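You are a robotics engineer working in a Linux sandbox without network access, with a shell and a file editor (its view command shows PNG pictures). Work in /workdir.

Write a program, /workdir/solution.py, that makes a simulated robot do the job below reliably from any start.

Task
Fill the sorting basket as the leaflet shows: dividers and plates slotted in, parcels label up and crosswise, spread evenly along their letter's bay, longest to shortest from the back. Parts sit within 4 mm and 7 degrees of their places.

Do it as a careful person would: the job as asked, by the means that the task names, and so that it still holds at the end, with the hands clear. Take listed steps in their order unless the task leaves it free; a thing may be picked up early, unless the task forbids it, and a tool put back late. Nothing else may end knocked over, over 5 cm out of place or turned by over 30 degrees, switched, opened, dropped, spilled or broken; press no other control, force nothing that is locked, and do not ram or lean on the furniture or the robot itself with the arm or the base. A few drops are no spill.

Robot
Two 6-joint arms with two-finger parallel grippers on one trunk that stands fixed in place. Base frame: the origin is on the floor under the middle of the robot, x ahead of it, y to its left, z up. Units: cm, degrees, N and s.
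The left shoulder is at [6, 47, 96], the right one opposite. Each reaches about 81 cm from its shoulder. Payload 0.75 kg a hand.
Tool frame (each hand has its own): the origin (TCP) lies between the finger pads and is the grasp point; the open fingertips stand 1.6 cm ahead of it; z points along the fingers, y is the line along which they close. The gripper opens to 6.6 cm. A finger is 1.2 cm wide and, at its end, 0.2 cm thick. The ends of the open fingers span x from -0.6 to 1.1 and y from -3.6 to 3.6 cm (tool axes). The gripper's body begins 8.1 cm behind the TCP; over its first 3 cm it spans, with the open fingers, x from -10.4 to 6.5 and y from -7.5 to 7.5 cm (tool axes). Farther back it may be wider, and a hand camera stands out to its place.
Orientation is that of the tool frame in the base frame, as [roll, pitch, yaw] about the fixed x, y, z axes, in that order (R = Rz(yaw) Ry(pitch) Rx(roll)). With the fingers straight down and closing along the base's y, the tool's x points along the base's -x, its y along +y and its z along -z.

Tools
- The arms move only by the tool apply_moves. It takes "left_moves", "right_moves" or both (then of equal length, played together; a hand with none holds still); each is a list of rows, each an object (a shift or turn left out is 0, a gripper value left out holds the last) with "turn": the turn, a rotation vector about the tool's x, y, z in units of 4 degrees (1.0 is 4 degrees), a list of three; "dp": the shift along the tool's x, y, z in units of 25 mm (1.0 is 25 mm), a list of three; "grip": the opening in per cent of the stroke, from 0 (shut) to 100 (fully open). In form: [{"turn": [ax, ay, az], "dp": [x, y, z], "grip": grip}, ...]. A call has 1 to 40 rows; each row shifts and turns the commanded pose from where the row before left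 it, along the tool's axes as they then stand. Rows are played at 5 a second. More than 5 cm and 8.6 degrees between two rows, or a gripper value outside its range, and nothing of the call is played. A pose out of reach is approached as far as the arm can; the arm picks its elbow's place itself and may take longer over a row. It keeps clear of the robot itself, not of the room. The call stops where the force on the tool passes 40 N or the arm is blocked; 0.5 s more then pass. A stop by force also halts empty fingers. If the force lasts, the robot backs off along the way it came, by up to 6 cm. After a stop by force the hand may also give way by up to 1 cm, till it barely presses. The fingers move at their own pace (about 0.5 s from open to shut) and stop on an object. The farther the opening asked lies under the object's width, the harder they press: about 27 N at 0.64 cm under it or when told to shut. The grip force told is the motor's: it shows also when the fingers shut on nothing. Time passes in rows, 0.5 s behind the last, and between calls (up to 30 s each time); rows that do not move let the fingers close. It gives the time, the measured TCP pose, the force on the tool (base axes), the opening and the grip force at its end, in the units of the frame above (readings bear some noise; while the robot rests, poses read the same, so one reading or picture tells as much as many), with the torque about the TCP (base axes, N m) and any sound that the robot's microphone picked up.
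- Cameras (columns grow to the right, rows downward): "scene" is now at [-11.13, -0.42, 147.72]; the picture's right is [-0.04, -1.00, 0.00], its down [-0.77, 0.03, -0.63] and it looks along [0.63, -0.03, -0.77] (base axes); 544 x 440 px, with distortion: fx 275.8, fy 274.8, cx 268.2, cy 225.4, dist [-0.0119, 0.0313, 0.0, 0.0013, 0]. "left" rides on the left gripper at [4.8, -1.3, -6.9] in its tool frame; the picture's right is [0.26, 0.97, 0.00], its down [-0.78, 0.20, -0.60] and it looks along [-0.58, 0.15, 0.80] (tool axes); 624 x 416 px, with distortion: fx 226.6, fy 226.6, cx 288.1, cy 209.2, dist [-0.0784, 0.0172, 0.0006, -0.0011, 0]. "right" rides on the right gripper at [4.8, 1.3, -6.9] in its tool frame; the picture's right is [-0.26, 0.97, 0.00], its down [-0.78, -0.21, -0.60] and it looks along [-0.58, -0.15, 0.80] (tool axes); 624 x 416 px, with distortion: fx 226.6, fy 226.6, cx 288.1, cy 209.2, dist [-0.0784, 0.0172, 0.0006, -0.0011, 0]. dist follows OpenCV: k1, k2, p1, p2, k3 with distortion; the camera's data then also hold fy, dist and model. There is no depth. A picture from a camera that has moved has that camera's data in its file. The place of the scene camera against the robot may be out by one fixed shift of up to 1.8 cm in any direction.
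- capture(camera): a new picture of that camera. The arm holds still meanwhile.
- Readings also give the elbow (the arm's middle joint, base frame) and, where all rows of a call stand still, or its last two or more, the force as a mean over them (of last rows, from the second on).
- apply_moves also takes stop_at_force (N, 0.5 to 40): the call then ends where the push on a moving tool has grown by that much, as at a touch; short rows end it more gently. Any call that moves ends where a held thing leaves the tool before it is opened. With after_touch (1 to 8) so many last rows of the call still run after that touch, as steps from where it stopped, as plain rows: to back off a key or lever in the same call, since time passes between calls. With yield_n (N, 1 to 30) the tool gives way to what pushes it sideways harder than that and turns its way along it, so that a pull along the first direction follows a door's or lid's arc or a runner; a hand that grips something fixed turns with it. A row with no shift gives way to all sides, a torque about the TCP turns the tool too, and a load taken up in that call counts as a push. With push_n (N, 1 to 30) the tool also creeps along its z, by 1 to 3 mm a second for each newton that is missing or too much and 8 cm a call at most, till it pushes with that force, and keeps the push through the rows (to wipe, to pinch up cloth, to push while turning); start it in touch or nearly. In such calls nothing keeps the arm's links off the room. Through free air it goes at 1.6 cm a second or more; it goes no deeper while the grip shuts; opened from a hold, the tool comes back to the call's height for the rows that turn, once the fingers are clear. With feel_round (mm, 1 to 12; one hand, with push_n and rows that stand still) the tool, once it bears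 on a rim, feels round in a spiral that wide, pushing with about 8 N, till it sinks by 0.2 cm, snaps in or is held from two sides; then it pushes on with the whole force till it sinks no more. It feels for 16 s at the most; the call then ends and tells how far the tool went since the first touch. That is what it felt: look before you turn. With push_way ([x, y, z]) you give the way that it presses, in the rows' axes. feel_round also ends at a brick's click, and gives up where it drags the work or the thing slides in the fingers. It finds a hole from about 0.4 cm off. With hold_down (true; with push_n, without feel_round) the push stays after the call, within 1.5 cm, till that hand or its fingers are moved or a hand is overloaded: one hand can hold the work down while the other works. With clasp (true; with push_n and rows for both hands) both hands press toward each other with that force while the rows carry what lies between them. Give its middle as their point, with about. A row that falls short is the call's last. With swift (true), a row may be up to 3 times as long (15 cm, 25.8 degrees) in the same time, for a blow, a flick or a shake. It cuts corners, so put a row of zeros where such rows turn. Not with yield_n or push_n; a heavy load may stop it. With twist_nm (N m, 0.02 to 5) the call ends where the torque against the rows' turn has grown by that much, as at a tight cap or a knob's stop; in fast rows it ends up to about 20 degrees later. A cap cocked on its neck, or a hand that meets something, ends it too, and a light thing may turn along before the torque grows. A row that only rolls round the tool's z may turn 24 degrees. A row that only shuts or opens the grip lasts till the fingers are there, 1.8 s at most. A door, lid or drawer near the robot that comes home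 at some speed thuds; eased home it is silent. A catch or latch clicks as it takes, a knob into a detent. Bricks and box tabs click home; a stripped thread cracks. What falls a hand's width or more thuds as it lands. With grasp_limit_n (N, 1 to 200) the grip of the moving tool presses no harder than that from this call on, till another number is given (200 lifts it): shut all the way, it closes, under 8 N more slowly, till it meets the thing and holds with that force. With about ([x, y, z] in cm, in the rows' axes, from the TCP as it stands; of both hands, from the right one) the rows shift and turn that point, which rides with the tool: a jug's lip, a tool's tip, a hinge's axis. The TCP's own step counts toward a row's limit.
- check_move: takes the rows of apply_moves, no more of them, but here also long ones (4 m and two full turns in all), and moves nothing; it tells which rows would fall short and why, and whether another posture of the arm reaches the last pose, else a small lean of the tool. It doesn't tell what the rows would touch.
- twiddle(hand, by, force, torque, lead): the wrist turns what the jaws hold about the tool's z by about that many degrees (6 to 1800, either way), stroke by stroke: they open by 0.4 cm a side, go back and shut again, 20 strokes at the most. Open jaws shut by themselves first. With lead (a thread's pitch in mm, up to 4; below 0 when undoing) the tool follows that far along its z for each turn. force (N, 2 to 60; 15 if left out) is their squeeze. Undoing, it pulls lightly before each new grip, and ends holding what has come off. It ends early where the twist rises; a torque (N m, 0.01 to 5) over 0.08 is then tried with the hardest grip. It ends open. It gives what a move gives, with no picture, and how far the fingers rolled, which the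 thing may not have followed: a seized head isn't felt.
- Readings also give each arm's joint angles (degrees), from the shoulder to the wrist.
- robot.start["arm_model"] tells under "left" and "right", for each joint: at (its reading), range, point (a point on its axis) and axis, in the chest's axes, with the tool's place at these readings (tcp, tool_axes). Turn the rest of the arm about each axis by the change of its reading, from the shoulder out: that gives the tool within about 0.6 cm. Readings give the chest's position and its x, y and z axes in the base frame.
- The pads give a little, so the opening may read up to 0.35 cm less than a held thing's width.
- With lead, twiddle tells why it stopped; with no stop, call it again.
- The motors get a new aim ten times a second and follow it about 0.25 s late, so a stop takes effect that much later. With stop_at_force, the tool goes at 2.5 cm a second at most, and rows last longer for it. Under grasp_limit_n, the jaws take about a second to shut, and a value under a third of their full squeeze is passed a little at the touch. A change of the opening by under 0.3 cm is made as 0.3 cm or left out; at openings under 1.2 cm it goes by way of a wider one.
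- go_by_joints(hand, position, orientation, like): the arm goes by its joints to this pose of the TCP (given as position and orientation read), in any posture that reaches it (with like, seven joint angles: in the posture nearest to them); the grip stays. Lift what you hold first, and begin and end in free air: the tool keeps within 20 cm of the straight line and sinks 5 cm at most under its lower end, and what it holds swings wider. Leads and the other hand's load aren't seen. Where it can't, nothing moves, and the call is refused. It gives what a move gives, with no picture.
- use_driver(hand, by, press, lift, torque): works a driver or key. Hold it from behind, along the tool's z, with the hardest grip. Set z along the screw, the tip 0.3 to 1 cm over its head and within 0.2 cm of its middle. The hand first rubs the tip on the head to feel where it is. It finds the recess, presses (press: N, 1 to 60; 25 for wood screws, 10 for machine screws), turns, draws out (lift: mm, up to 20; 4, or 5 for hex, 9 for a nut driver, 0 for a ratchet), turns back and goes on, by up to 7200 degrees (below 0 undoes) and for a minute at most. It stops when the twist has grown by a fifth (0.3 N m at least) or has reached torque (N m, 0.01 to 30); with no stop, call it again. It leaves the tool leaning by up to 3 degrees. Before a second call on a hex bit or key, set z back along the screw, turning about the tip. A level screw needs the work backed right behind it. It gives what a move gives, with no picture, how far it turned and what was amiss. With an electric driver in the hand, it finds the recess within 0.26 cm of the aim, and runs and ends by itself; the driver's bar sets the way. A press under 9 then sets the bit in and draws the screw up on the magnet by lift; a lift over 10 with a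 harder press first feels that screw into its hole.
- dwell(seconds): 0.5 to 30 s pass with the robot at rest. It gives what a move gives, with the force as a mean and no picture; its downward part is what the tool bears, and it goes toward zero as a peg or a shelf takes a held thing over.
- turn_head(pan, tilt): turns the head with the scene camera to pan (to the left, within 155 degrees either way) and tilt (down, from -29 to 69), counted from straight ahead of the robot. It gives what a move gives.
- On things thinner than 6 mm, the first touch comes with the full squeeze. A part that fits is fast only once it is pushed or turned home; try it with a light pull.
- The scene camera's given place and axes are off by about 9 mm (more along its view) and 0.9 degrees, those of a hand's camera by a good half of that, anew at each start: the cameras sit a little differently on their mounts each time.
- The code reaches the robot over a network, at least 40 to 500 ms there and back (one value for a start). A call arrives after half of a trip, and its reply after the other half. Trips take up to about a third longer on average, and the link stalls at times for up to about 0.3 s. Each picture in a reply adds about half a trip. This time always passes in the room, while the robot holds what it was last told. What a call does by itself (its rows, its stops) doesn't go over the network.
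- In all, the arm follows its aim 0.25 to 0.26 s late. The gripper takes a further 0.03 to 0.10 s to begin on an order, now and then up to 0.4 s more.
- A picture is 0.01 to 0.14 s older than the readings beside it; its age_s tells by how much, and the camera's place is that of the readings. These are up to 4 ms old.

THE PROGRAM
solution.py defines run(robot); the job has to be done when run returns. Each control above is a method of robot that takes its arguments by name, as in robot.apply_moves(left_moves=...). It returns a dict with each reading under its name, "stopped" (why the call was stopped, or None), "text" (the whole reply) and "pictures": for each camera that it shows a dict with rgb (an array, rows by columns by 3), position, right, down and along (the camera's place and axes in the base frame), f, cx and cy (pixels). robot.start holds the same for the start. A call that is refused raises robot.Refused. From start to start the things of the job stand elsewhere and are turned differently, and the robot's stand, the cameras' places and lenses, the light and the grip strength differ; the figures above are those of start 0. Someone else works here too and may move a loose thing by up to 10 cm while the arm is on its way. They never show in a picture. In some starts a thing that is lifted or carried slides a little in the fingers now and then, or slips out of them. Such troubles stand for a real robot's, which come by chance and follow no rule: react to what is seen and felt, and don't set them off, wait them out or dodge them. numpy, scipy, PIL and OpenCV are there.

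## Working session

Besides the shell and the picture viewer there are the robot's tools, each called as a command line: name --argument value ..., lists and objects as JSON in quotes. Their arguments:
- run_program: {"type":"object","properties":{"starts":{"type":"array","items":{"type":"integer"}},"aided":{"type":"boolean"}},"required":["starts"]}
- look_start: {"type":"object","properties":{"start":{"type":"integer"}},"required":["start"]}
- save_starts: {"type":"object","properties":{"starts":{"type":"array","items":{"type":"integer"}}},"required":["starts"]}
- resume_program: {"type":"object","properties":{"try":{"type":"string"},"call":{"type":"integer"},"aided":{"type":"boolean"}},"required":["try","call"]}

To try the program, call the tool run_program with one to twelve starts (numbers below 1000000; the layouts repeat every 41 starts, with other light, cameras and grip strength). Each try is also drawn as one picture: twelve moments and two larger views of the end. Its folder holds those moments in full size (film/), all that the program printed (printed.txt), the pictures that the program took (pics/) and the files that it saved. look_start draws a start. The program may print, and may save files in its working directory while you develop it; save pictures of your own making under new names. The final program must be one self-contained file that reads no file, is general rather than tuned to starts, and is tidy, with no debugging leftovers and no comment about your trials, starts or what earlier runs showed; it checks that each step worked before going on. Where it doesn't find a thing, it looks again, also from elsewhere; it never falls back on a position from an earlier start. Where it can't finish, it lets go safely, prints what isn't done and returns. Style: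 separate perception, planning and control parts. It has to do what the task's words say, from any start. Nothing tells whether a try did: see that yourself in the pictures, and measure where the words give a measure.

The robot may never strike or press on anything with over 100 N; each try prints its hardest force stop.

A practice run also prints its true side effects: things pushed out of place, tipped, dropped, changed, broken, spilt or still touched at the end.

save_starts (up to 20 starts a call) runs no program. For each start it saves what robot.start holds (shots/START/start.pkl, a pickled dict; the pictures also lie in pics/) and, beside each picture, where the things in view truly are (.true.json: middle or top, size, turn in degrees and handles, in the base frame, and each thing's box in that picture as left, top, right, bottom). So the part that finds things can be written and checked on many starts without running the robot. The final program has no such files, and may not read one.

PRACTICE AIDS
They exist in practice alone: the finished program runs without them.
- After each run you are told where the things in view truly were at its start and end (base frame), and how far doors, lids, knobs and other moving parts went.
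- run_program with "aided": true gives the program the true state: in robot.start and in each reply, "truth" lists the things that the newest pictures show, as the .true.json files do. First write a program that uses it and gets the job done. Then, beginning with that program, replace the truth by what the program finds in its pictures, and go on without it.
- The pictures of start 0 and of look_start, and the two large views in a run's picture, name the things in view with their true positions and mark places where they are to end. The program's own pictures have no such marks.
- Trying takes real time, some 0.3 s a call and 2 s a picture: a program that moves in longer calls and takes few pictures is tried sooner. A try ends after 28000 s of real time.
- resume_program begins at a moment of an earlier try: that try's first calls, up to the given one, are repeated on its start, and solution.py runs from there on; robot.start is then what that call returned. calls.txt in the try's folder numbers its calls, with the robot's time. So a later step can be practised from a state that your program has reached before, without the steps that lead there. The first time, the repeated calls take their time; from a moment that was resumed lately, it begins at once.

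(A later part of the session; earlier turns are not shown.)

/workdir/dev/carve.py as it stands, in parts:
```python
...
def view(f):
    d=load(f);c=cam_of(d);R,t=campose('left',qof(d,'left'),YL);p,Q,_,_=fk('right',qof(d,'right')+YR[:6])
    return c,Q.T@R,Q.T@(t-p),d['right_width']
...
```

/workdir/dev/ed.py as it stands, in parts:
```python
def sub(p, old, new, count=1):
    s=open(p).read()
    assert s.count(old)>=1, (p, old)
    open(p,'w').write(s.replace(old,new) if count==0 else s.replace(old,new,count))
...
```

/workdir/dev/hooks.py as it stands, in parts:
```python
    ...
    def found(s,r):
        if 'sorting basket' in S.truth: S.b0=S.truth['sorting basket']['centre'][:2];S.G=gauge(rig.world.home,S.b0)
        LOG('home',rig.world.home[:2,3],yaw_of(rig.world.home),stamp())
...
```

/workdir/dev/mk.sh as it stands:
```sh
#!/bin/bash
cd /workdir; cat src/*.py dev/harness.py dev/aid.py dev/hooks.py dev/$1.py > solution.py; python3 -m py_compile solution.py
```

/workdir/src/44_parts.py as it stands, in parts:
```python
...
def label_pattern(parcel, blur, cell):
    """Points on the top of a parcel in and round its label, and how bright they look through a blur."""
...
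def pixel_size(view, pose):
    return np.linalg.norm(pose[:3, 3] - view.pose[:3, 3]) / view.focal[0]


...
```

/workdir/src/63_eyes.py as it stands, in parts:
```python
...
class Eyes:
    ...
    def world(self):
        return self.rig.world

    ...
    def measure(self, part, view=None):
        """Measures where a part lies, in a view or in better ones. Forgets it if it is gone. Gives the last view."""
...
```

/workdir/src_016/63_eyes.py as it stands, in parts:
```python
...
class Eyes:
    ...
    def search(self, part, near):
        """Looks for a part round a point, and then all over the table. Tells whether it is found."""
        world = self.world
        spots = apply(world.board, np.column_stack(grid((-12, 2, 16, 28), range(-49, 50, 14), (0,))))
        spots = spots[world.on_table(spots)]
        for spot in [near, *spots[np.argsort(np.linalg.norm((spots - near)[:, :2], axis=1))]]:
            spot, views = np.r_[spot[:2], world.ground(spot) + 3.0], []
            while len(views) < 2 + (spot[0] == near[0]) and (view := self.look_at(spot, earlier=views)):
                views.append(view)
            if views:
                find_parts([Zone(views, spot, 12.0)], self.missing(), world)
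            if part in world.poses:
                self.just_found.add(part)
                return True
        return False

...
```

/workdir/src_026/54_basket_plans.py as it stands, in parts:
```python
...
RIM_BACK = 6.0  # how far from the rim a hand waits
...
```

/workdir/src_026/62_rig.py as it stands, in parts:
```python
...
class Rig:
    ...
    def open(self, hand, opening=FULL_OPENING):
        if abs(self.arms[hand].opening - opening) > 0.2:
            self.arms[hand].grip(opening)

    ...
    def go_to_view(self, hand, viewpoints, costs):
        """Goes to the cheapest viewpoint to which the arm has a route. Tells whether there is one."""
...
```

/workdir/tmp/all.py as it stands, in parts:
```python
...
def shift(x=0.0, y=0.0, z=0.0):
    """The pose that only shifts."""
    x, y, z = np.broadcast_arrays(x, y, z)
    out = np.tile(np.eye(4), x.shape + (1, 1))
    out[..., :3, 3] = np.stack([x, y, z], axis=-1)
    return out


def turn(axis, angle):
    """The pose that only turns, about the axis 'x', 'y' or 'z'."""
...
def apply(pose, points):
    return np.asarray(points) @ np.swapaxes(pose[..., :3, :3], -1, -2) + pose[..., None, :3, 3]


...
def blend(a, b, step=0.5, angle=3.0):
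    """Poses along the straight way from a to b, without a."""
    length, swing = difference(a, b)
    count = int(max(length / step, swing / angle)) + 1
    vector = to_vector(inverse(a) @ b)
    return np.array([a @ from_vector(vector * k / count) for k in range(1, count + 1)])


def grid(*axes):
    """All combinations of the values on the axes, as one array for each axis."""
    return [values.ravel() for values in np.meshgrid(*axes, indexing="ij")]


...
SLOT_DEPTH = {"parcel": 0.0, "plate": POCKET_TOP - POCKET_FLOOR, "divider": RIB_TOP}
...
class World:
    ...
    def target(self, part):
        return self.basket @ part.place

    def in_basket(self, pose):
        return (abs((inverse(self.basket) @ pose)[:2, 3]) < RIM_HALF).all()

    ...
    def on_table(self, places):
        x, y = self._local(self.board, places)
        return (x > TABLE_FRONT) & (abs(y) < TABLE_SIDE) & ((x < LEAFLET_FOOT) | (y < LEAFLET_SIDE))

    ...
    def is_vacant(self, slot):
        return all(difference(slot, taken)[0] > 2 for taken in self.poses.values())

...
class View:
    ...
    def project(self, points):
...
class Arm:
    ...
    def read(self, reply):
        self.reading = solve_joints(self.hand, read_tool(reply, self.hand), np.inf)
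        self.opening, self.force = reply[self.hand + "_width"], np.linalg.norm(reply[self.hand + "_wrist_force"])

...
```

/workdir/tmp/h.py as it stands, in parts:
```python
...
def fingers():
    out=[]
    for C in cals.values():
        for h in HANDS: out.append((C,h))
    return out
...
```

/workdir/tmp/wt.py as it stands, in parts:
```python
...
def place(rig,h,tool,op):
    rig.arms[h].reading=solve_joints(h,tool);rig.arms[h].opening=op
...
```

```bash
cd /workdir && sed -n 238,252p src/44_parts.py; echo ----; sed -n 36,80p src/54_basket_plans.py; echo ----; sed -n 12,24p src/62_rig.py; echo ----; cat src/63_eyes.py
```

```text
        for score, pose in spot_labels(view, parcel, level, zone.radius, range(0, 360, 15), most=3):
            ray = pose[:3, 3] - view.pose[:3, 3]
            pose = shift(*(ray / ray[2] * (world.ground(pose[:3, 3]) - BOARD_TOP))) @ pose
            if score > 0.68 and world.on_table(pose[:3, 3]) and world.is_free(pose[:3, 3], without=parcels):
                spots += [(parcel, view, each) for each in pose @ FLIPS[:2]]

    def is_open(parcel, view, pose):
        labels = [view.project(apply(at, [(0, 0, each.size[2] / 2)]))[0] for each, at in [(parcel, pose), *found.items()]]
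        return parcel not in found and all(np.hypot(*(labels[0] - taken)) * pixel_size(view, pose) > 2.0
                                           for taken in labels[1:])

    for doubt, least in ((ON_LEVEL, LABEL_MATCH + 0.03), (AT_A_SLANT, LABEL_MATCH)):
        fits = [(parcel, view, fit_label(view, parcel, pose, doubt)) for parcel, view, pose in spots
                if is_open(parcel, view, pose)]
        options = [(fit.score - 0.1 * (1 - fit.seen) - 0.3 * pixel_size(view, fit.pose), parcel, view, fit.pose)
----


def rim_grip(hand, start, goal):
    """A hand's pose in the basket frame for pinching its own half of the front rim at both poses of the basket."""
    y, lean, roll = grid((13.0, 10.0), range(-40, 41, 10), (90, -90))
    grips = shift(RIM_PINCH[0], SIDE[hand] * y, RIM_PINCH[1]) @ turn("x", 180 + lean) @ turn("z", roll) @ shift(*-PAD)
    tools = blend(start, goal, 4.0)[:, None] @ grips
    tools = np.concatenate([[start @ grips @ shift(z=-RIM_BACK), start @ grips], tools, tools[-1:] @ shift(z=-RIM_BACK)])
    costs = joint_cost(solve_joints(hand, np.swapaxes(tools, 0, 1))) + 0.03 * abs(lean) - 0.2 * y
    costs[(apply(grips, BODY_POINTS[hand])[..., 1] * SIDE[hand]).min(axis=1) < 1.8] = np.inf
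    if not np.isfinite(costs.min()):
        raise Trouble(f"the basket's rim is out of the {hand} hand's reach")
    return grips[np.argmin(costs)]


def carried_along(pose, before, after):
    """A level pose as two hands that hold it have moved it, given their tools before and after."""
    old, new = (apply(np.array(tools), [PAD])[:, 0] @ [1, 1j, 0] for tools in (before, after))
    spin = np.angle((new[1] - new[0]) / (old[1] - old[0]))
    offset = new.mean() - old.mean() * np.exp(1j * spin)
    return flat_pose(offset.real, offset.imag, 0, np.degrees(spin)) @ pose


class Entry:
    """The way of a divider or a plate into its slot.

    A plate is tilted so that one corner leads, well clear of the pocket's end. Once that corner is in, the plate is
    drawn to the pocket's end and squared up, and the pocket's walls guide the rest of it.
    """

    # How deep the leading point is, how far from the slot's end, and the share of the tilt that is left.
    STATIONS = np.array([(-0.5, 0.6, 1), (0.2, 0.6, 1), (0.85, 0.6, 1),
                         (0.85, -0.2, 0.9), (0.9, -0.2, 0.6), (0.95, -0.15, 0.3), (1.0, -0.1, 0)])

    def __init__(self, part, tilt):
        self.tilt, self.lead = tilt, shift(np.sign(tilt) * part.size[0] / 2, 0, -part.size[2] / 2)
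        depth, inset, share = self.STATIONS.T
        self.leads = self.lead @ shift(-np.sign(tilt) * inset, 0, SLOT_DEPTH[part.kind] - depth) @ turn("y", share * tilt)

    def tools(self, slot, held):
        """The tool's poses at the stations."""
        tools = slot @ self.leads @ inverse(self.lead) @ held.final_grip
        return shift(*(slot @ self.leads - tools @ inverse(held.grip) @ self.lead)[:, :3, 3].T) @ tools

    @staticmethod
----
    def __post_init__(self):
        self.first_grip = self.grip

    @property
    def final_grip(self):
        """The grip once the part is in place. A slot swings a plate back a little about the line between the fingers."""
        give = 0.0 if self.part.kind != "plate" else 10.0 if self.width > 1 else 3.0
        swing = to_vector(inverse(self.grip) @ self.first_grip)[4]
        return self.grip @ shift(*PAD) @ turn("y", np.clip(swing, -give, give)) @ shift(*-PAD)


class Rig:
    """Takes the hands where they are wanted, one at a time, with the other arm out of the way."""
----
# ======================================================================================================================
# Control: where to look
# ======================================================================================================================

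class Eyes:
    """Takes the cameras to what has to be seen, and enters what they show in the world."""

    SURVEY = {"left": ((-11, 29), (-11, 41), (1, 41), (1, 29), (13, 29), (13, 41)),
              "right": ((-11, -28), (-8, -38), (8, -38), (2, -27), (12, -27))}  # on the board

    def __init__(self, rig):
        self.rig = rig
        self.tints = {}
        self.scene_error = np.eye(4)
        self.vouched_for = set()  # parts that have just been seen well

    @property
    def world(self):
        return self.rig.world

    def picture(self, hand):
        view = View(self.rig.robot.capture(camera=hand)["pictures"][hand], hand, self.rig.arms[hand].opening)
        view.board_tint = self.tints.get(hand)
        return self.rig.calibration.correct(view)

    def overview(self):
        return View(self.rig.robot.capture(camera="scene")["pictures"]["scene"])

    def look_at(self, point, hands=HANDS, earlier=(), lowest=0.0):
        """A near and steep picture of a point, from another side than the earlier ones, or None."""
        choices = []
        for hand in hands:
            options = self.rig.viewpoints(hand, point, (22, 26, 31), lowest)
            costs = 0.2 * options.distance + 0.002 * options.tilt ** 2
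            for view in earlier:
                costs = costs + 8 * ramp(options.sight @ unit(point - view.pose[:3, 3]), 0.85, 1.0)
            choices.append((costs.min(initial=np.inf) + 3 * self.rig.parked(hand), hand, options, costs))
        for _, hand, options, costs in sorted(choices, key=lambda choice: choice[0]):
            if self.rig.go_to_view(hand, options, costs):
                return self.picture(hand)
        return None

    # The basket

    def find_basket(self):
        """Finds the basket, and learns from its floor where the hands and their cameras truly are."""
        rig, rough = self.rig, spot_basket(View(self.rig.robot.start["pictures"]["scene"]))
        for pan, tilt in ((0, 50), (15, 45), (-15, 45), (0, 60)):
            if rough is None:
                rig.robot.turn_head(pan=pan, tilt=tilt)
                rough = spot_basket(self.overview())
        if rough is None:
            raise Trouble("the basket is not to be seen")
        rig.world = World(rough)
        rig.park(*HANDS)
        for hand in HANDS:
            rig.open(hand)
        if self.study_floor(7, doubt=5.0, lowest=BASKET_FLOOR + 18) < 4:
            raise Trouble("a hand's camera does not make out the basket's floor")
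        for hand in 2 * HANDS:
            basket = rig.calibration.add_fingers(hand)
            if basket is not None:
                self.world.basket = basket
        self.world.home = self.world.basket
        self.scene_error = self.world.basket @ inverse(rough)

    def study_floor(self, count, doubt, lowest=0.0):
        """Refines the calibration by looks at the basket's floor. Tells how many were good for the worse hand."""
        self.rig.calibration.new_basket_place(self.world.basket)
        return min([self._study_floor(hand, count, doubt, lowest) for hand in sorted(HANDS, key=self.rig.parked)])

    def _study_floor(self, hand, count, doubt, lowest):
        calibration, good = self.rig.calibration, 0
        tried = [sighting.view.joints for sighting, _ in calibration.sightings if sighting.view.hand == hand]
        spots = itertools.cycle(((0, 0), (4, 8), (4, -8), (-4, 6), (-4, -6)))
        for spot in itertools.islice(spots, 2 * count + 2):
            options = self.rig.viewpoints(hand, (self.world.basket @ shift(*spot))[:3, 3], (22, 26, 30, 35), lowest)
            novelty = np.min([np.linalg.norm((options.joints - joints) * [2, 1.5, 1, 1, 1, 0.5], axis=1)
                              for joints in tried] + [np.full(len(options.joints), 90.0)], axis=0)
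            if not self.rig.go_to_view(hand, options, 0.3 * options.distance + 0.002 * options.tilt ** 2 - 0.1 * novelty):
                continue
            view = self.picture(hand)
            tried.append(view.joints)
            sighting = sight_floor(view, self.world.basket, doubt if good < 3 else 1.5)
            basket = calibration.add(sighting) if sighting and sighting.certain else None
            if basket is not None:
                self.world.move_basket(basket)
                good += 1
                if good == count:
                    break
        return good

    def track_basket(self, view, **options):
        """Corrects the basket's pose from a view. Tells whether the view showed it."""
        basket = sight_basket(view, self.world.basket, **options)
        if basket is not None:
            self.world.move_basket(basket)
        return basket is not None

    def track_basket_by_both(self):
        """Corrects the basket's pose by the mean of what both hands' cameras show."""
        poses = [sight_basket(self.picture(hand), self.world.basket, doubt=0.5, trust=6.0) for hand in HANDS]
        if poses := [pose for pose in poses if pose is not None]:
            self.world.move_basket(levelled(np.mean(poses, axis=0), BASKET_FLOOR))

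    def relocate_basket(self):
        """Finds the basket anew, first from afar and then from near by. Gives the last view."""
        self.rig.park(*HANDS)
        rough, views = spot_basket(self.overview()), []
        if rough is not None and not alike(self.scene_error @ rough, self.world.basket, 2.0, 6.0):
            self.world.move_basket(self.scene_error @ rough)
        for spot in ((0, 0), (-5, 0), (-3, 11), (-3, -11), (4, 11), (4, -11)):
            if view := self.look_at((self.world.basket @ shift(*spot))[:3, 3], earlier=views):
                views.append(view)
                if self.track_basket(view, trust=0.0):
                    return view
        if not (views and self.track_basket(views[0])):
            raise Trouble("the basket's floor is not to be seen")
        return views[0]

    # Parts at rest

    def missing(self):
        held = [held.part for held in self.rig.held.values() if held]
        return [part for part in PARTS if part not in self.world.poses and part not in held]

    def survey(self):
        """Finds the parts on the board on both sides of the basket."""
        world, zones = self.world, []
        for hand in sorted(HANDS, key=self.rig.parked):
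            points = apply(world.board, [(x, y, 3.0) for x, y in self.SURVEY[hand]])
            views = list(filter(None, (self.look_at(point, [hand], lowest=BOARD_TOP + 15) for point in points)))
            if not views:
                raise Trouble(f"the {hand} hand's camera does not get to see the board")
            self.tints[hand] = board_tint(views, world)
            for view in views:
                view.board_tint = self.tints[hand]
            zones.append(Zone(views, (world.board @ shift(0, 34 * SIDE[hand]))[:3, 3], 26.0))
        find_parts(zones, PARTS, world)
        world.add_stands()
        world.sort_dividers()

    def search(self, part, near):
        """Looks for a part round a point, and then all over the table. Tells whether it is found."""
        if part.kind != "parcel" and self.world.in_basket(shift(*near)) and self.world.is_vacant(self.world.target(part)):
            self.world.poses[part] = self.world.target(part)
            self.measure(part)
            if part in self.world.poses:
                return True
        spots = apply(self.world.board, np.column_stack(grid((-12, 2, 16, 28), range(-49, 50, 14), (0,))))
        spots = spots[self.world.on_table(spots)]
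        spots = spots[np.argsort(np.linalg.norm((spots - near)[:, :2], axis=1))]
        return any(self._find_at(part, spot) for spot in (near, *spots))

    def _find_at(self, part, spot):
        spot, views = np.r_[spot[:2], self.world.ground(spot) + 3.0], []
        while len(views) < 3 and (view := self.look_at(spot, earlier=views)):
            views.append(view)
        if views:
            find_parts([Zone(views, spot, 12.0)], self.missing(), self.world)
        if part in self.world.poses:
            self.vouched_for.add(part)
        return part in self.world.poses

    def confirm(self, part, hand):
        """Corrects the pose of the part under a hand. Tells whether it is there, and else takes a better look."""
        view, vouched_for = self.picture(hand), part in self.vouched_for
        self.vouched_for.discard(part)
        if self.world.in_basket(self.world.poses[part]):
            self.track_basket(view)
        pose = refit_resting(view, part, self.world)
        if pose is not None:
            self.world.poses[part] = pose
        elif not vouched_for:
            self.measure(part)
            self.vouched_for |= {part} & self.world.poses.keys()
        return pose is not None or vouched_for

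    def measure(self, part, view=None):
        """Measures where a part lies, in a view or in better ones. Forgets it if it is gone. Gives the last view."""
        world, views = self.world, []
        for looks in range(3):
            if looks or not view:
                view = self.look_at(world.poses[part][:3, 3], earlier=views) or view
                views += [view] if view else []
            if view and (not world.in_basket(world.poses[part]) or self.track_basket(view) or looks == 2):
                pose = refit_resting(view, part, world)
                if pose is not None:
                    world.settle(part, pose)
                    return view
        world.forget(part)
        return view

    # Parts in the hand

    def watch(self, hand):
        """Brings the free hand's camera to see the face, an edge and the foot of a held plate. Tells whether it did."""
        looker, held = other(hand), self.rig.held[hand]
        pose = self.rig.arms[hand].tool @ inverse(held.grip)
        self.rig.open(looker)
        near_corner = (shift(y=2.0 * SIDE[looker]) @ pose @ shift(z=-2.2))[:3, 3]
        options = self.rig.viewpoints(looker, near_corner, (19, 23, 28))
        costs = 0.15 * options.distance + 10 * ((abs(options.sight @ pose[:3, :3]) - 0.57) ** 2).sum(axis=1)
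        costs[options.sight[:, 1] * SIDE[looker] > -0.25] = np.inf
        return self.rig.go_to_view(looker, options, costs + 2.0 * (options.sight[:, 0] < 0))

    def held_pose(self, view, hand, lowest=0.0):
        """Where a view shows the part that a hand holds, or None. A plate has to be seen from the other hand."""
        held, arm = self.rig.held[hand], self.rig.arms[hand]
        pose = arm.tool @ inverse(held.grip)
        if held.part.kind == "parcel":
            return refit_held_parcel(view, held.part, pose, arm.tool)
        if held.part.kind == "plate" and view.hand != hand:
            return refit_held_plate(view, held.part, pose, arm.tool, arm.opening, lowest)
        return None

    def check_grip(self, hand, looker=None):
        """Corrects what is known of how a hand holds its part. Gives the picture."""
        view = self.picture(looker or hand)
        pose = self.held_pose(view, hand)
        if pose is not None:
            self.rig.held[hand].grip = inverse(pose) @ self.rig.arms[hand].tool
        return view
```

```bash
cd /workdir && cat > tmp/cl1.py <<'EOF'
import sys
sys.path.insert(0,'dev')
from ed import sub
sub('src/44_parts.py',
'''        labels = [view.project(apply(at, [(0, 0, each.size[2] / 2)]))[0] for each, at in [(parcel, pose), *found.items()]]
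        return parcel not in found and all(np.hypot(*(labels[0] - taken)) * pixel_size(view, pose) > 2.0
                                           for taken in labels[1:])
''',
'''        label, *taken = [view.project(apply(at, [(0, 0, each.size[2] / 2)]))[0]
                         for each, at in [(parcel, pose), *found.items()]]
        return parcel not in found and all(np.hypot(*(label - each)) * pixel_size(view, pose) > 2.0 for each in taken)
''')
sub('src/54_basket_plans.py',
'''    tools = blend(start, goal, 4.0)[:, None] @ grips
    tools = np.concatenate([[start @ grips @ shift(z=-RIM_BACK), start @ grips], tools, tools[-1:] @ shift(z=-RIM_BACK)])
''',
'''    tools, back = blend(start, goal, 4.0)[:, None] @ grips, shift(z=-RIM_BACK)
    tools = np.concatenate([[start @ grips @ back, start @ grips], tools, tools[-1:] @ back])
''')
sub('src/54_basket_plans.py',
'''        self.leads = self.lead @ shift(-np.sign(tilt) * inset, 0, SLOT_DEPTH[part.kind] - depth) @ turn("y", share * tilt)
''',
'''        places = self.lead @ shift(-np.sign(tilt) * inset, 0, SLOT_DEPTH[part.kind] - depth)
        self.leads = places @ turn("y", share * tilt)
''')
sub('src/62_rig.py',
'''"""The grip once the part is in place. A slot swings a plate back a little about the line between the fingers."""''',
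'''"""The grip once the part is in place: a slot swings a plate back a little between the fingers."""''')
sub('src/63_eyes.py',
'''            if not self.rig.go_to_view(hand, options, 0.3 * options.distance + 0.002 * options.tilt ** 2 - 0.1 * novelty):
''',
'''            costs = 0.3 * options.distance + 0.002 * options.tilt ** 2 - 0.1 * novelty
            if not self.rig.go_to_view(hand, options, costs):
''')
sub('src/63_eyes.py',
'''        if part.kind != "parcel" and self.world.in_basket(shift(*near)) and self.world.is_vacant(self.world.target(part)):
            self.world.poses[part] = self.world.target(part)
            self.measure(part)
            if part in self.world.poses:
                return True
        spots = apply(self.world.board, np.column_stack(grid((-12, 2, 16, 28), range(-49, 50, 14), (0,))))
        spots = spots[self.world.on_table(spots)]
''',
'''        world = self.world
        if part.kind != "parcel" and world.in_basket(shift(*near)) and world.is_vacant(world.target(part)):
            world.poses[part] = world.target(part)
            self.measure(part)
            if part in world.poses:
                return True
        spots = apply(world.board, np.column_stack(grid((-12, 2, 16, 28), range(-49, 50, 14), (0,))))
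        spots = spots[world.on_table(spots)]
''')
EOF
python3 tmp/cl1.py; grep -n -E '.{121,}' src/*.py
cat > tmp/unused.py <<'EOF'
import ast,re,glob,collections
src=''.join(open(f).read() for f in sorted(glob.glob('src/*.py')))
t=ast.parse(src)
defs=collections.Counter(); uses=collections.Counter()
for n in ast.walk(t):
    if isinstance(n,(ast.FunctionDef,ast.ClassDef)): defs[n.name]+=1
    elif isinstance(n,ast.Name):
        (defs if isinstance(n.ctx,ast.Store) else uses)[n.id]+=1
    elif isinstance(n,ast.Attribute):
        (defs if isinstance(n.ctx,ast.Store) else uses)[n.attr]+=1
    elif isinstance(n,ast.alias): defs[(n.asname or n.name).split('.')[0]]+=1
    elif isinstance(n,ast.arg): defs[n.arg]+=1
print([k for k in defs if not uses[k]])
# locals unused per function
for f in ast.walk(t):
    if isinstance(f,ast.FunctionDef):
        st={n.id for n in ast.walk(f) if isinstance(n,ast.Name) and isinstance(n.ctx,ast.Store)}|{a.arg for a in f.args.args}
        ld={n.id for n in ast.walk(f) if isinstance(n,ast.Name) and isinstance(n.ctx,ast.Load)}
        u=st-ld-{'_','self'}
        if u: print(f.name,u)
EOF
python3 tmp/unused.py; cat tmp/t2a.txt tmp/t2b.txt
```

```text
['linear_sum_assignment', '__hash__', '__eq__', '__getitem__', '__post_init__', '_']
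spot_labels {'points'}
grips_of {'width'}
_other_ways {'openings'}
0 [56.2  1. ] 26s B: SLIDE[-17.  -4.] 3 rx(l40/t0)->T(l40/t0)
2 [46.2  6. ] 10s 
1 [46.2 -9. ] 24s 
3 [56.2  1. ] 23s B: SLIDE[-17.  -4.] 3 rx(l40/t0)->T(l40/t0)
5 [51.2 -4. ] 17s 
```

```bash
cd /workdir && grep -n "linear_sum_assignment" src/*.py; head -30 src/10_geometry.py; grep -n -A22 "^def spot_labels" src/44_parts.py; grep -n -A28 "^def grips_of" src/52_grips.py; grep -n -A25 "def _other_ways" src/52_grips.py; grep -n "grips_of(" src/*.py
```

```text
src/10_geometry.py:16:from scipy.optimize import least_squares, linear_sum_assignment
"""Fill the sorting basket as its leaflet shows.

Lengths are in cm and angles in degrees. A pose is a 4 x 4 matrix, and most helpers also take stacks of poses.
The file has five parts: geometry and models, perception, planning, control, and the job itself.
"""
import collections
import contextlib
import copy
import functools
import itertools
from dataclasses import dataclass, field

import cv2
import numpy as np
from scipy import ndimage
from scipy.optimize import least_squares, linear_sum_assignment
from scipy.spatial import cKDTree
from scipy.spatial.transform import Rotation


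class Trouble(Exception):
    """A step could not be done as planned."""


# ======================================================================================================================
# Geometry
# ======================================================================================================================

def shift(x=0.0, y=0.0, z=0.0):
    """The pose that only shifts."""
76:def spot_labels(view, parcel, pose, radius, yaws, most=1):
77-    """Scores and poses of the parcel, shifted and turned in the plane of its label, at which its label seems to be."""
78-    cell = 0.18
79-    points, values = label_pattern(parcel, 0.16, cell)
80-    pixels = view.project(apply(pose, sheet([radius + 3.6] * 2, cell) + [0, 0, parcel.size[2] / 2]))
81-    picture = sample(paleness(view, round(max(0.12 / pixel_size(view, pose), 0.5), 1)), pixels)
82-    return [(score, pose @ at) for score, at in scan(picture, cell, values, yaws, 0.3, most)]
83-
84-
85-def detail(pictures, seen, sigma=5.0):
86-    """What is left of a stack of pictures without shade and gloss, at the pixels that are seen."""
87-    def nearby(values):
88-        return ndimage.gaussian_filter(values * seen, (0, sigma, sigma), mode="constant", truncate=2.5)
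89-
90-    share = nearby(np.ones_like(pictures[:1])) + 1e-6
91-    fine = pictures - nearby(pictures) / share
92-    energy = nearby(fine ** 2) / share
93-    fine = (fine / np.sqrt(energy + 0.3 * energy[:, seen].mean(axis=1)[:, None, None] + 1e-6))[:, seen]
94-    return (fine - fine.mean(axis=1, keepdims=True)) / (fine.std(axis=1, keepdims=True) + 1e-6)
95-
96-
97-def fit_label(view, parcel, pose, doubt, frame=np.eye(4)):
98-    """Moves a parcel until its label matches the view."""
31:def grips_of(part):
32-    """All the grips that hold a part by two opposite faces."""
33-    length, width, height = part.size
34-    if part.kind == "parcel":
35-        along = [x for x in (0, 0.7, -0.7, 1.4, -1.4, 2.1, -2.1) if abs(x) < length / 2 - 0.8]
36-        levels = [z for z in (0, 0.4, -0.4) if abs(z) < height / 2 - 0.45]
37-        spots = [(1, (x, 0, z), 0.35 * abs(x) + 0.3 * abs(z)) for x in along for z in levels]
38-        spots += [(2, (x, 0, 0), 1.0 + 0.35 * abs(x)) for x in along]
39-        spots += [(0, (0, 0, z), 0.5 + 0.3 * abs(z)) for z in levels if length < FULL_OPENING - 1]
40-    elif part.kind == "divider":
41-        spots = [(1, (x, 0, 1.9), 0.03 * x * x) for x in (0, 2, -2, 4, -4, 6, -6, 8, -8)]
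42-    else:
43-        spots = [(1, (0, 0, 1.3), 0.0)] + [(1, (x, 0, z), 1.5) for x in (-1.0, 1.0) for z in (1.7, 0.7, 0.0)]
44-        spots += [(0, (0, 0, z), 1.5) for z in (1.5, 0.3)]
45-        for y in (-0.55, 0.55):  # the very tips of the fingers take a plate that has fallen
46-            spots += [(0, (0, y, z), 12.0) for z in (-1.8, -0.9, 0, 0.9, 1.8)] + [(2, (x, y, 0), 14.0) for x in (-1, 1)]
47-    closing = {0: turn("z", 90), 1: np.eye(4), 2: turn("x", 90)}
48-    angle, roll = grid(range(0, 360, 10), (0, 180))
49-    turns = turn("y", angle) @ turn("z", roll) @ shift(*-PAD)
50-    grips = Grips(np.concatenate([shift(*spot) @ closing[axis] @ turns for axis, spot, _ in spots]),
51-                  np.repeat([part.size[axis] for axis, _, _ in spots], len(turns)),
52-                  np.repeat([cost for _, _, cost in spots], len(turns)))
53-    body = apply(grips.poses, np.vstack(list(BODY_POINTS.values())))
54-    return grips[box_distance(body, -part.size / 2, part.size / 2).min(axis=1) > 0.8]
55-
56-
57-def held_points(part, grip, inset=0.0):
58-    """Points on the edges of a held part, in the tool frame."""
59-    return apply(inverse(grip), box_edges(inset - part.size / 2, part.size / 2 - inset, 0.9))
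122:    def _other_ways(self, index, tools, openings):
123-        """The tool poses, and the points that ride along, of the ways on which the hand holds the part."""
124-        way = way_up(tools, self.lift, self.part)
125-        ways = [(way, gripper_points(self.hand, self.grips.widths[index]))]
126-        if self.part.kind == "parcel":
127-            ways.append((way[:, 1:], held_points(self.part, self.grips.poses[index], self.LEEWAY)))
128-        return ways
129-
130-    def _improve(self, index, tip, gap, least):
131-        tools, widths = self._tools(index, tip), self.grips.widths[index]
132-        openings = np.minimum(widths + 2 * gap + self.height * abs(np.sin(np.radians(tip))) / 2, FULL_OPENING)
133-        empty = way_up(tools, self.lift)
134-        joints = solve_joints(self.hand, np.concatenate([empty, way_up(tools, self.lift, self.part)], axis=1))
135-        lean = np.degrees(np.arccos(np.clip(-(self.pose @ self.grips.poses[index])[:, 2, 2], -1, 1)))
136-        costs = least + 0.02 * lean + joint_cost(joints)
137-        good = np.nonzero(costs < self.costs[index])[0]
138-        good = good[self.obstacles.clearance(apply(tools[good], gripper_points(self.hand, openings[good])))
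139-                    > LEAST_CLEARANCE]
140-        if not len(good):
141-            return
142-        ways = [(empty[good], gripper_points(self.hand, openings[good])),
143-                *self._other_ways(index[good], tools[good], openings[good])]
144-        clearance = np.hstack([self.obstacles.clearance(apply(way, points[:, None])) for way, points in ways]).min(1)
145-        costs[good] += np.where(clearance > LEAST_CLEARANCE, 5.0 * (1.0 - clearance).clip(0) ** 2, np.inf)
146-        good = good[costs[good] < self.costs[index[good]]]
147-        self.costs[index[good]], self.tools[index[good]] = costs[good], tools[good]
--
187:    def _other_ways(self, index, tools, openings):
188-        way, widths = self.drag @ tools[:, None], self.grips.widths[index]
189-        load = held_points(self.part, inverse(self.pose) @ tools, self.LEEWAY)
190-        return [(way, np.concatenate([gripper_points(self.hand, widths), load], axis=1)),
191-                (way_up(way[:, -1], self.lift), gripper_points(self.hand, openings))]
192-
193-
194-def joint_cost(joints):
195-    """What it costs to go through these postures: more near the ends of the ranges, and infinite beyond them."""
196-    room = joint_room(joints).min(axis=-1)
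197-    smooth = np.nan_to_num(abs(np.diff(joints, axis=-2)).max(axis=(-1, -2))) < 60
198-    return np.where((room > 0) & smooth, 1.5 * (1 - room / 14).clip(0) ** 2, np.inf)
199-
200-
201-@dataclass
202-class Handover:
203-    """How the other hand takes a held part over in the air."""
204-    hand: str  # the hand that takes it
205-    pose: np.ndarray  # of the part
206-    grip: np.ndarray
207-    width: float
208-
209-
210-HANDOVER_GAP, HANDOVER_BACK = 0.7, 7.0
211-
212-
src/52_grips.py:31:def grips_of(part):
src/52_grips.py:184:        grips = grips_of(part)
src/52_grips.py:259:        self.grips = grips_of(part)
```

```bash
cd /workdir && cat > tmp/cl2.py <<'EOF'
import sys
sys.path.insert(0,'dev')
from ed import sub
sub('src/10_geometry.py','from scipy.optimize import least_squares, linear_sum_assignment','from scipy.optimize import least_squares')
sub('src/44_parts.py','''    points, values = label_pattern(parcel, 0.16, cell)
    pixels = view.project(apply(pose, sheet''','''    _, values = label_pattern(parcel, 0.16, cell)
    pixels = view.project(apply(pose, sheet''')
sub('src/52_grips.py','''    length, width, height = part.size
    if part.kind == "parcel":
        along''','''    length, _, height = part.size
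    if part.kind == "parcel":
        along''')
EOF
python3 tmp/cl2.py; grep -n linear_sum dev/*.py | head; python3 tmp/unused.py; cat dev/harness.py; cat dev/hooks.py; cat dev/e10.py; sleep 420; cat tmp/t2a.txt tmp/t2b.txt
```

```text
['__hash__', '__eq__', '__getitem__', '__post_init__', '_']
_other_ways {'openings'}

# ---- dev harness
import pickle, time, traceback
np.set_printoptions(precision=2,suppress=True,linewidth=220)
T0=time.time();LIMIT=[4200]
def LOG(*a):
    with open('log.txt','a') as f: print(*a,file=f)
DOWN=np.diag([-1.,1,-1,1])
class Spy:
    """records every picture with the truth"""
    def __init__(s,robot): s.r=robot;s.start=robot.start;s.n=0;s.truth={};s.note('',robot.start);s.calls=0;s.tag='';s.rig=None;s.t=0
    def note(s,cam,r):
        for t in r.get('truth',[]):
            k=t['name']
            if 'divider' in k:
                old=[q for q in s.truth if 'divider' in q]
                k=min(old,key=lambda q:np.linalg.norm(np.subtract(s.truth[q]['centre'],t['centre']))) if len(old)==2 else 'divider%d'%len(old)
            s.truth[k]=t
    def __getattr__(s,k):
        f=getattr(s.r,k)
        if k=='Refused': return f
        def g(**a):
            if time.time()-T0>LIMIT[0]: LIMIT[0]=1e9;raise TimeoutError('dev limit')
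            s.calls+=1;r=f(**a);s.t=r.get('time_s',s.t)
            if r.get('stopped'): LOG('  STOP',s.calls,r['stopped'])
            if k=='apply_moves':
                s.reply=r
                odd=[l for l in r['text'].split('\n') if not l.startswith(('left_','right_','time_s','chest','head'))]
                with open('trace.txt','a') as t: print(s.calls,'%.1f'%s.t,s.tag,{q:len(v) if isinstance(v,list) else v for q,v in a.items()},odd,file=t)
            if k=='capture':
                cam=a['camera'];s.note(cam,r);s.last=r;rig=s.rig;d=dict(pic=r['pictures'][cam],cam=cam,truth=r.get('truth'),tag=s.tag,call=s.calls)
                if rig is not None and rig.world is not None:
                    w=rig.world
                    d.update(opening={h:rig.arms[h].opening for h in HANDS},tools={h:rig.arms[h].tool for h in HANDS},errors={h:m.errors for h,m in rig.calibration.models.items()},told_mount={h:m.told_mount for h,m in rig.calibration.models.items()},basket=w.basket,home=w.home,
                        poses={p.name:q for p,q in w.poses.items()},stands=list(w.stands),tints=dict(s.eyes.tints),held={h:v and (v.part.name,v.grip,v.width) for h,v in rig.held.items()})
                pickle.dump(d,open('v%03d.pkl'%s.n,'wb'));s.n+=1
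            return r
        return g

# ---- dev: logging hooks
_run=run
def hook(cls,name,before=None,after=None):
    f=getattr(cls,name)
    def g(self,*a,**k):
        if before: before(self,*a,**k)
        r=f(self,*a,**k)
        if after: after(self,r,*a,**k)
        return r
    setattr(cls,name,g)
def run(robot):
    S=Spy(robot);J=Job(S);S.rig=rig=J.rig;S.G=None;S.eyes=J.eyes
    def tag(t): S.tag=t
    def stamp(): return 't=%.0f real %.0f call %d v%d'%(S.t,time.time()-T0,S.calls,S.n)
    def rel(p): w=rig.world;return to_vector(inverse(w.target(p))@w.poses[p])[[0,1,2,5]] if p in w.poses else None
    def terr(p,pose):
        if S.G is None or not S.truth: return ''
        return truth_error(S,p,pose)
    def found(s,r):
        if 'sorting basket' in S.truth: S.b0=S.truth['sorting basket']['centre'][:2];S.G=gauge(rig.world.home,S.b0)
        LOG('home',rig.world.home[:2,3],yaw_of(rig.world.home),stamp())
    if 'sorting basket' in S.truth: S.b0=S.truth['sorting basket']['centre'][:2]
    hook(Eyes,'find_basket',lambda s:tag('cal'),found)
    def surveyed(s,r):
        w=rig.world;LOG('survey',stamp(),'missing',[p.name for p in s.missing()])
        if S.G is not None:
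            for p,q in w.poses.items():
                t=truth_for(S,p,q)
                if t and np.linalg.norm((S.G@true_pose(t)-q)[:3,3])>.35: LOG('   ',p.name,truth_error(S,p,q,False))
    hook(Eyes,'survey',lambda s:tag('survey'),surveyed)
    hook(Eyes,'search',lambda s,p,n:(tag('search '+p.name),LOG('  SEARCH',p.name,n,stamp())),lambda s,r,p,n:LOG('  SEARCHED',r and to_vector(rig.world.poses[p]),r and terr(p,rig.world.poses[p]),stamp()))
    def c0(s,p,h): tag('confirm '+p.name);S.old=rig.world.poses[p]
    hook(Eyes,'confirm',c0,lambda s,r,p,h:LOG('  v%d confirm'%(S.n-1),*(('moved %.2f %.0f'%difference(S.old,rig.world.poses[p]),terr(p,rig.world.poses[p])) if p in rig.world.poses else ('GONE',))))
    def g0(s,h,looker=None): tag(('offer ' if looker not in (None,h) else 'grip ')+rig.held[h].part.name);S.old=rig.held[h].grip
    hook(Eyes,'check_grip',g0,lambda s,r,h,looker=None:LOG('  v%d %s'%(S.n-1,'offer' if looker not in (None,h) else 'grip'),'unseen' if S.old is rig.held[h].grip else 'moved %.2f %.0f'%difference(inverse(S.old),inverse(rig.held[h].grip)),terr(rig.held[h].part,rig.arms[h].tool@inverse(rig.held[h].grip))))
    def m0(s,p,v=None): tag('result '+p.name);S.n0=S.n
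    hook(Eyes,'measure',m0,lambda s,r,p,v=None:LOG('  v%d RESULT'%(S.n-1),p.name,'+%d'%(S.n-S.n0),rel(p),terr(p,rig.world.poses[p]) if p in rig.world.poses else ''))
    def t0(s,v=None,**k): S.oldb=rig.world.basket
    def t1(s,r,v,**k):
        d=to_vector(inverse(S.oldb)@rig.world.basket)[[0,1,5]]
        if not r or abs(d[:2]).max()>.15 or S.tag=='slide': LOG('    basket',d if r else 'unseen', rig.world.basket[:2,3]-rig.world.home[:2,3],'%.2f'%yaw_of(inverse(rig.world.home)@rig.world.basket))
    hook(Eyes,'track_basket',t0,t1)
    def t2(s,r): LOG('    both',to_vector(inverse(S.oldb)@rig.world.basket)[[0,1,5]],'at',to_vector(inverse(rig.world.home)@rig.world.basket)[[0,1,5]],'lead',[((tool_pose(h,a.command)-tool_pose(h,a.at_ease))[:3,3]).round(1).tolist() for h,a in rig.arms.items()],[round(a.opening,2) for a in rig.arms.values()])
    hook(Eyes,'track_basket_by_both',t0,t2)
    hook(Handler,'drag',lambda s,p,r:LOG(' drag',describe(r)))
    hook(Eyes,'relocate_basket',lambda s:(tag('relocate'),LOG('  RELOCATE',stamp())))
    hook(Handler,'pick',lambda s,p,r:LOG(' pick',describe(r)))
    hook(Handler,'put',lambda s,r:LOG(' put',describe(r)))
    hook(Handler,'hand_over',lambda s,g,r:LOG(' pass',describe(r)))
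    hook(Handler,'_shut_on',None,lambda s,r,h,held:r or LOG('  MISS',held.width,rig.arms[h].opening))
    hook(Handler,'slide_basket',lambda s,g,t:(tag('slide'),LOG('slide to',g[:2,3]-rig.world.home[:2,3],stamp())))
    hook(SlotSearch,'failed_at',lambda s,f:LOG('  peck failed',to_vector(f)))
    hook(Arm,'sinks',None,lambda s,r,P,lag:LOG('    sinks',len(P),bool(r),(s.tool-P[-1])[:3,3],'F',np.array(S.reply[s.hand+'_wrist_force']),'w',s.opening))
    hook(Handler,'_insert',lambda s,r,e,*a:LOG('  tilt',e.tilt))
    def ins(s,r,h,looker,seat): LOG('  seated' if r else '  NOT SEATED',to_vector(inverse(seat)@rig.arms[h].tool@inverse(rig.held[h].final_grip)),looker)
    hook(Handler,'_is_seated',None,ins)
    hook(Eyes,'watch',None,lambda s,r,h:r or LOG('  NO WATCH'))
    def traced(robot,commands,_play=play,**o):
        try: _play(robot,commands,**o)
        finally:
            with open('trace.txt','a') as t:
                for a,c in commands.items():
                    e=to_vector(tool_pose(a.hand,a.reading))[:3]-to_vector(tool_pose(a.hand,np.array(c[-1])-a.reading+a.at_ease*0+a.reading+a.slack.predict(a.reading)))[:3]
                    print('   ',a.hand,'cmd',np.array(c[-1]).round(1),'read-cmd',(a.reading-c[-1]).round(1),'lag',e,'F',np.array(S.reply[a.hand+'_wrist_force']),'J',S.reply[a.hand+'_joint angles'],file=t)
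    globals()['play']=traced
    hook(Job,'bring',lambda s,p:LOG(p.name,stamp()))
    hook(Job,'review',lambda s:LOG('review',stamp()))
    def bo(s): LOG('  TROUBLE',stamp(),traceback.format_exc()[-400:] if 'Trouble' not in traceback.format_exc()[-300:] else '')
    hook(Handler,'back_off',bo)
    def attempt(self,action,*a,_f=Job.attempt):
        def wrapped(*a):
            try: action(*a)
            except Exception as e:
                LOG('  EXC',repr(e)[:300] if isinstance(e,(Trouble,NoWay)) else traceback.format_exc()[-900:]);raise
        return _f(self,wrapped,*a)
    Job.attempt=attempt
    try: experiment(J,S)
    except Exception: LOG(traceback.format_exc()[-2500:])
    LOG('end',stamp(),'drags',sum(J.drags.values()));tag('end');J.eyes.overview()
def experiment(J,S): J.run()
0 [56.2  1. ] 26s B: SLIDE[-17.  -4.] 3 rx(l40/t0)->T(l40/t0)
2 [46.2  6. ] 10s 
4 [61.2  1. ] 105s A: SLIDE[-17.   0.] 21 rx(l30/t0)->R59,-10(l30/t0) 12 ry(l50/t0)>>ly->T(l50/t0) | stubby: SLIDE[-15.   4.] 16 lx(l40/t0)->R48,40(l40/t0) 7 ly(l20/t0)->T(l20/t13)
6 [51.2 -4. ] 17s 
8 [46.2  1. ] 18s 
10 [56.2  6. ] 23s C: SLIDE[-15.  -2.] 3 rx(l30/t0)->T(l30/t0) | B: SLIDE[-17.  -4.] 4 rx(l60/t0)->T(l60/t0)
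12 [41.2 -9. ] 15s 
14 [51.2  1. ] 21s 
16 [56.2 -9. ] 130s stubby: SLIDE[-13.   4.] 25 lx(l40/t0)->R43,30(l40/t0) 15 ly(l60/t0)>>ry->T(l10/t13)
18 [51.2 -4. ] 25s 
20 [ 41.2 -14. ] 30s 
22 [56.2 -4. ] 27s 
24 [56.2 -4. ] 29s 
26 [51.2 -4. ] 17s 
1 [46.2 -9. ] 24s 
3 [56.2  1. ] 23s B: SLIDE[-17.  -4.] 3 rx(l40/t0)->T(l40/t0)
5 [51.2 -4. ] 17s 
7 [56.2 -9. ] 12s 
9 [51.2  6. ] 12s 
11 [46.2 -4. ] 22s 
13 [46.2  6. ] 10s 
15 [ 51.2 -14. ] 18s 
17 [46.2 -4. ] 16s 
19 [51.2 -4. ] 17s 
21 [41.2 -4. ] 19s 
23 [51.2  1. ] 18s 
25 [56.2  1. ] 23s B: SLIDE[-17.  -4.] 3 rx(l40/t0)->T(l40/t0)
27 [ 41.2 -14. ] 21s 
29 [56.2 -9. ] 62s short: SLIDE[-13.  -4.] 14 ly(l10/t0)>>ry->R55,-45(l50/t0) 0 ry(l0/t0)->T(l0/t0)
31 [41.2  1. ] 13s stubby: FAIL
33 [46.2 -4. ] 24s 
35 [51.2 -9. ] 25s 
37 [46.2 -4. ] 26s 
39 [ 51.2 -14. ] 33s 
```

```bash
cd /workdir && sleep 60; tail -7 tmp/t2a.txt; pkill -f t2.py; rm -rf src_028; cp -r src src_028; dev/mk.sh e10; ls runs | tail -5; df -h /workdir | tail -1; free -m
```

```text
16 [56.2 -9. ] 130s stubby: SLIDE[-13.   4.] 25 lx(l40/t0)->R43,30(l40/t0) 15 ly(l60/t0)>>ry->T(l10/t13)
18 [51.2 -4. ] 25s 
20 [ 41.2 -14. ] 30s 
22 [56.2 -4. ] 27s 
24 [56.2 -4. ] 29s 
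26 [51.2 -4. ] 17s 
28 [46.2  1. ] 27s 
027_start22
027_start27
027_start34
027_start35
027_start6
/dev/vda        252G   12G   70G  15% /
               total        used        free      shared  buff/cache   available
Mem:            3984         401        3517          13         313        3583
Swap:              0           0           0
```

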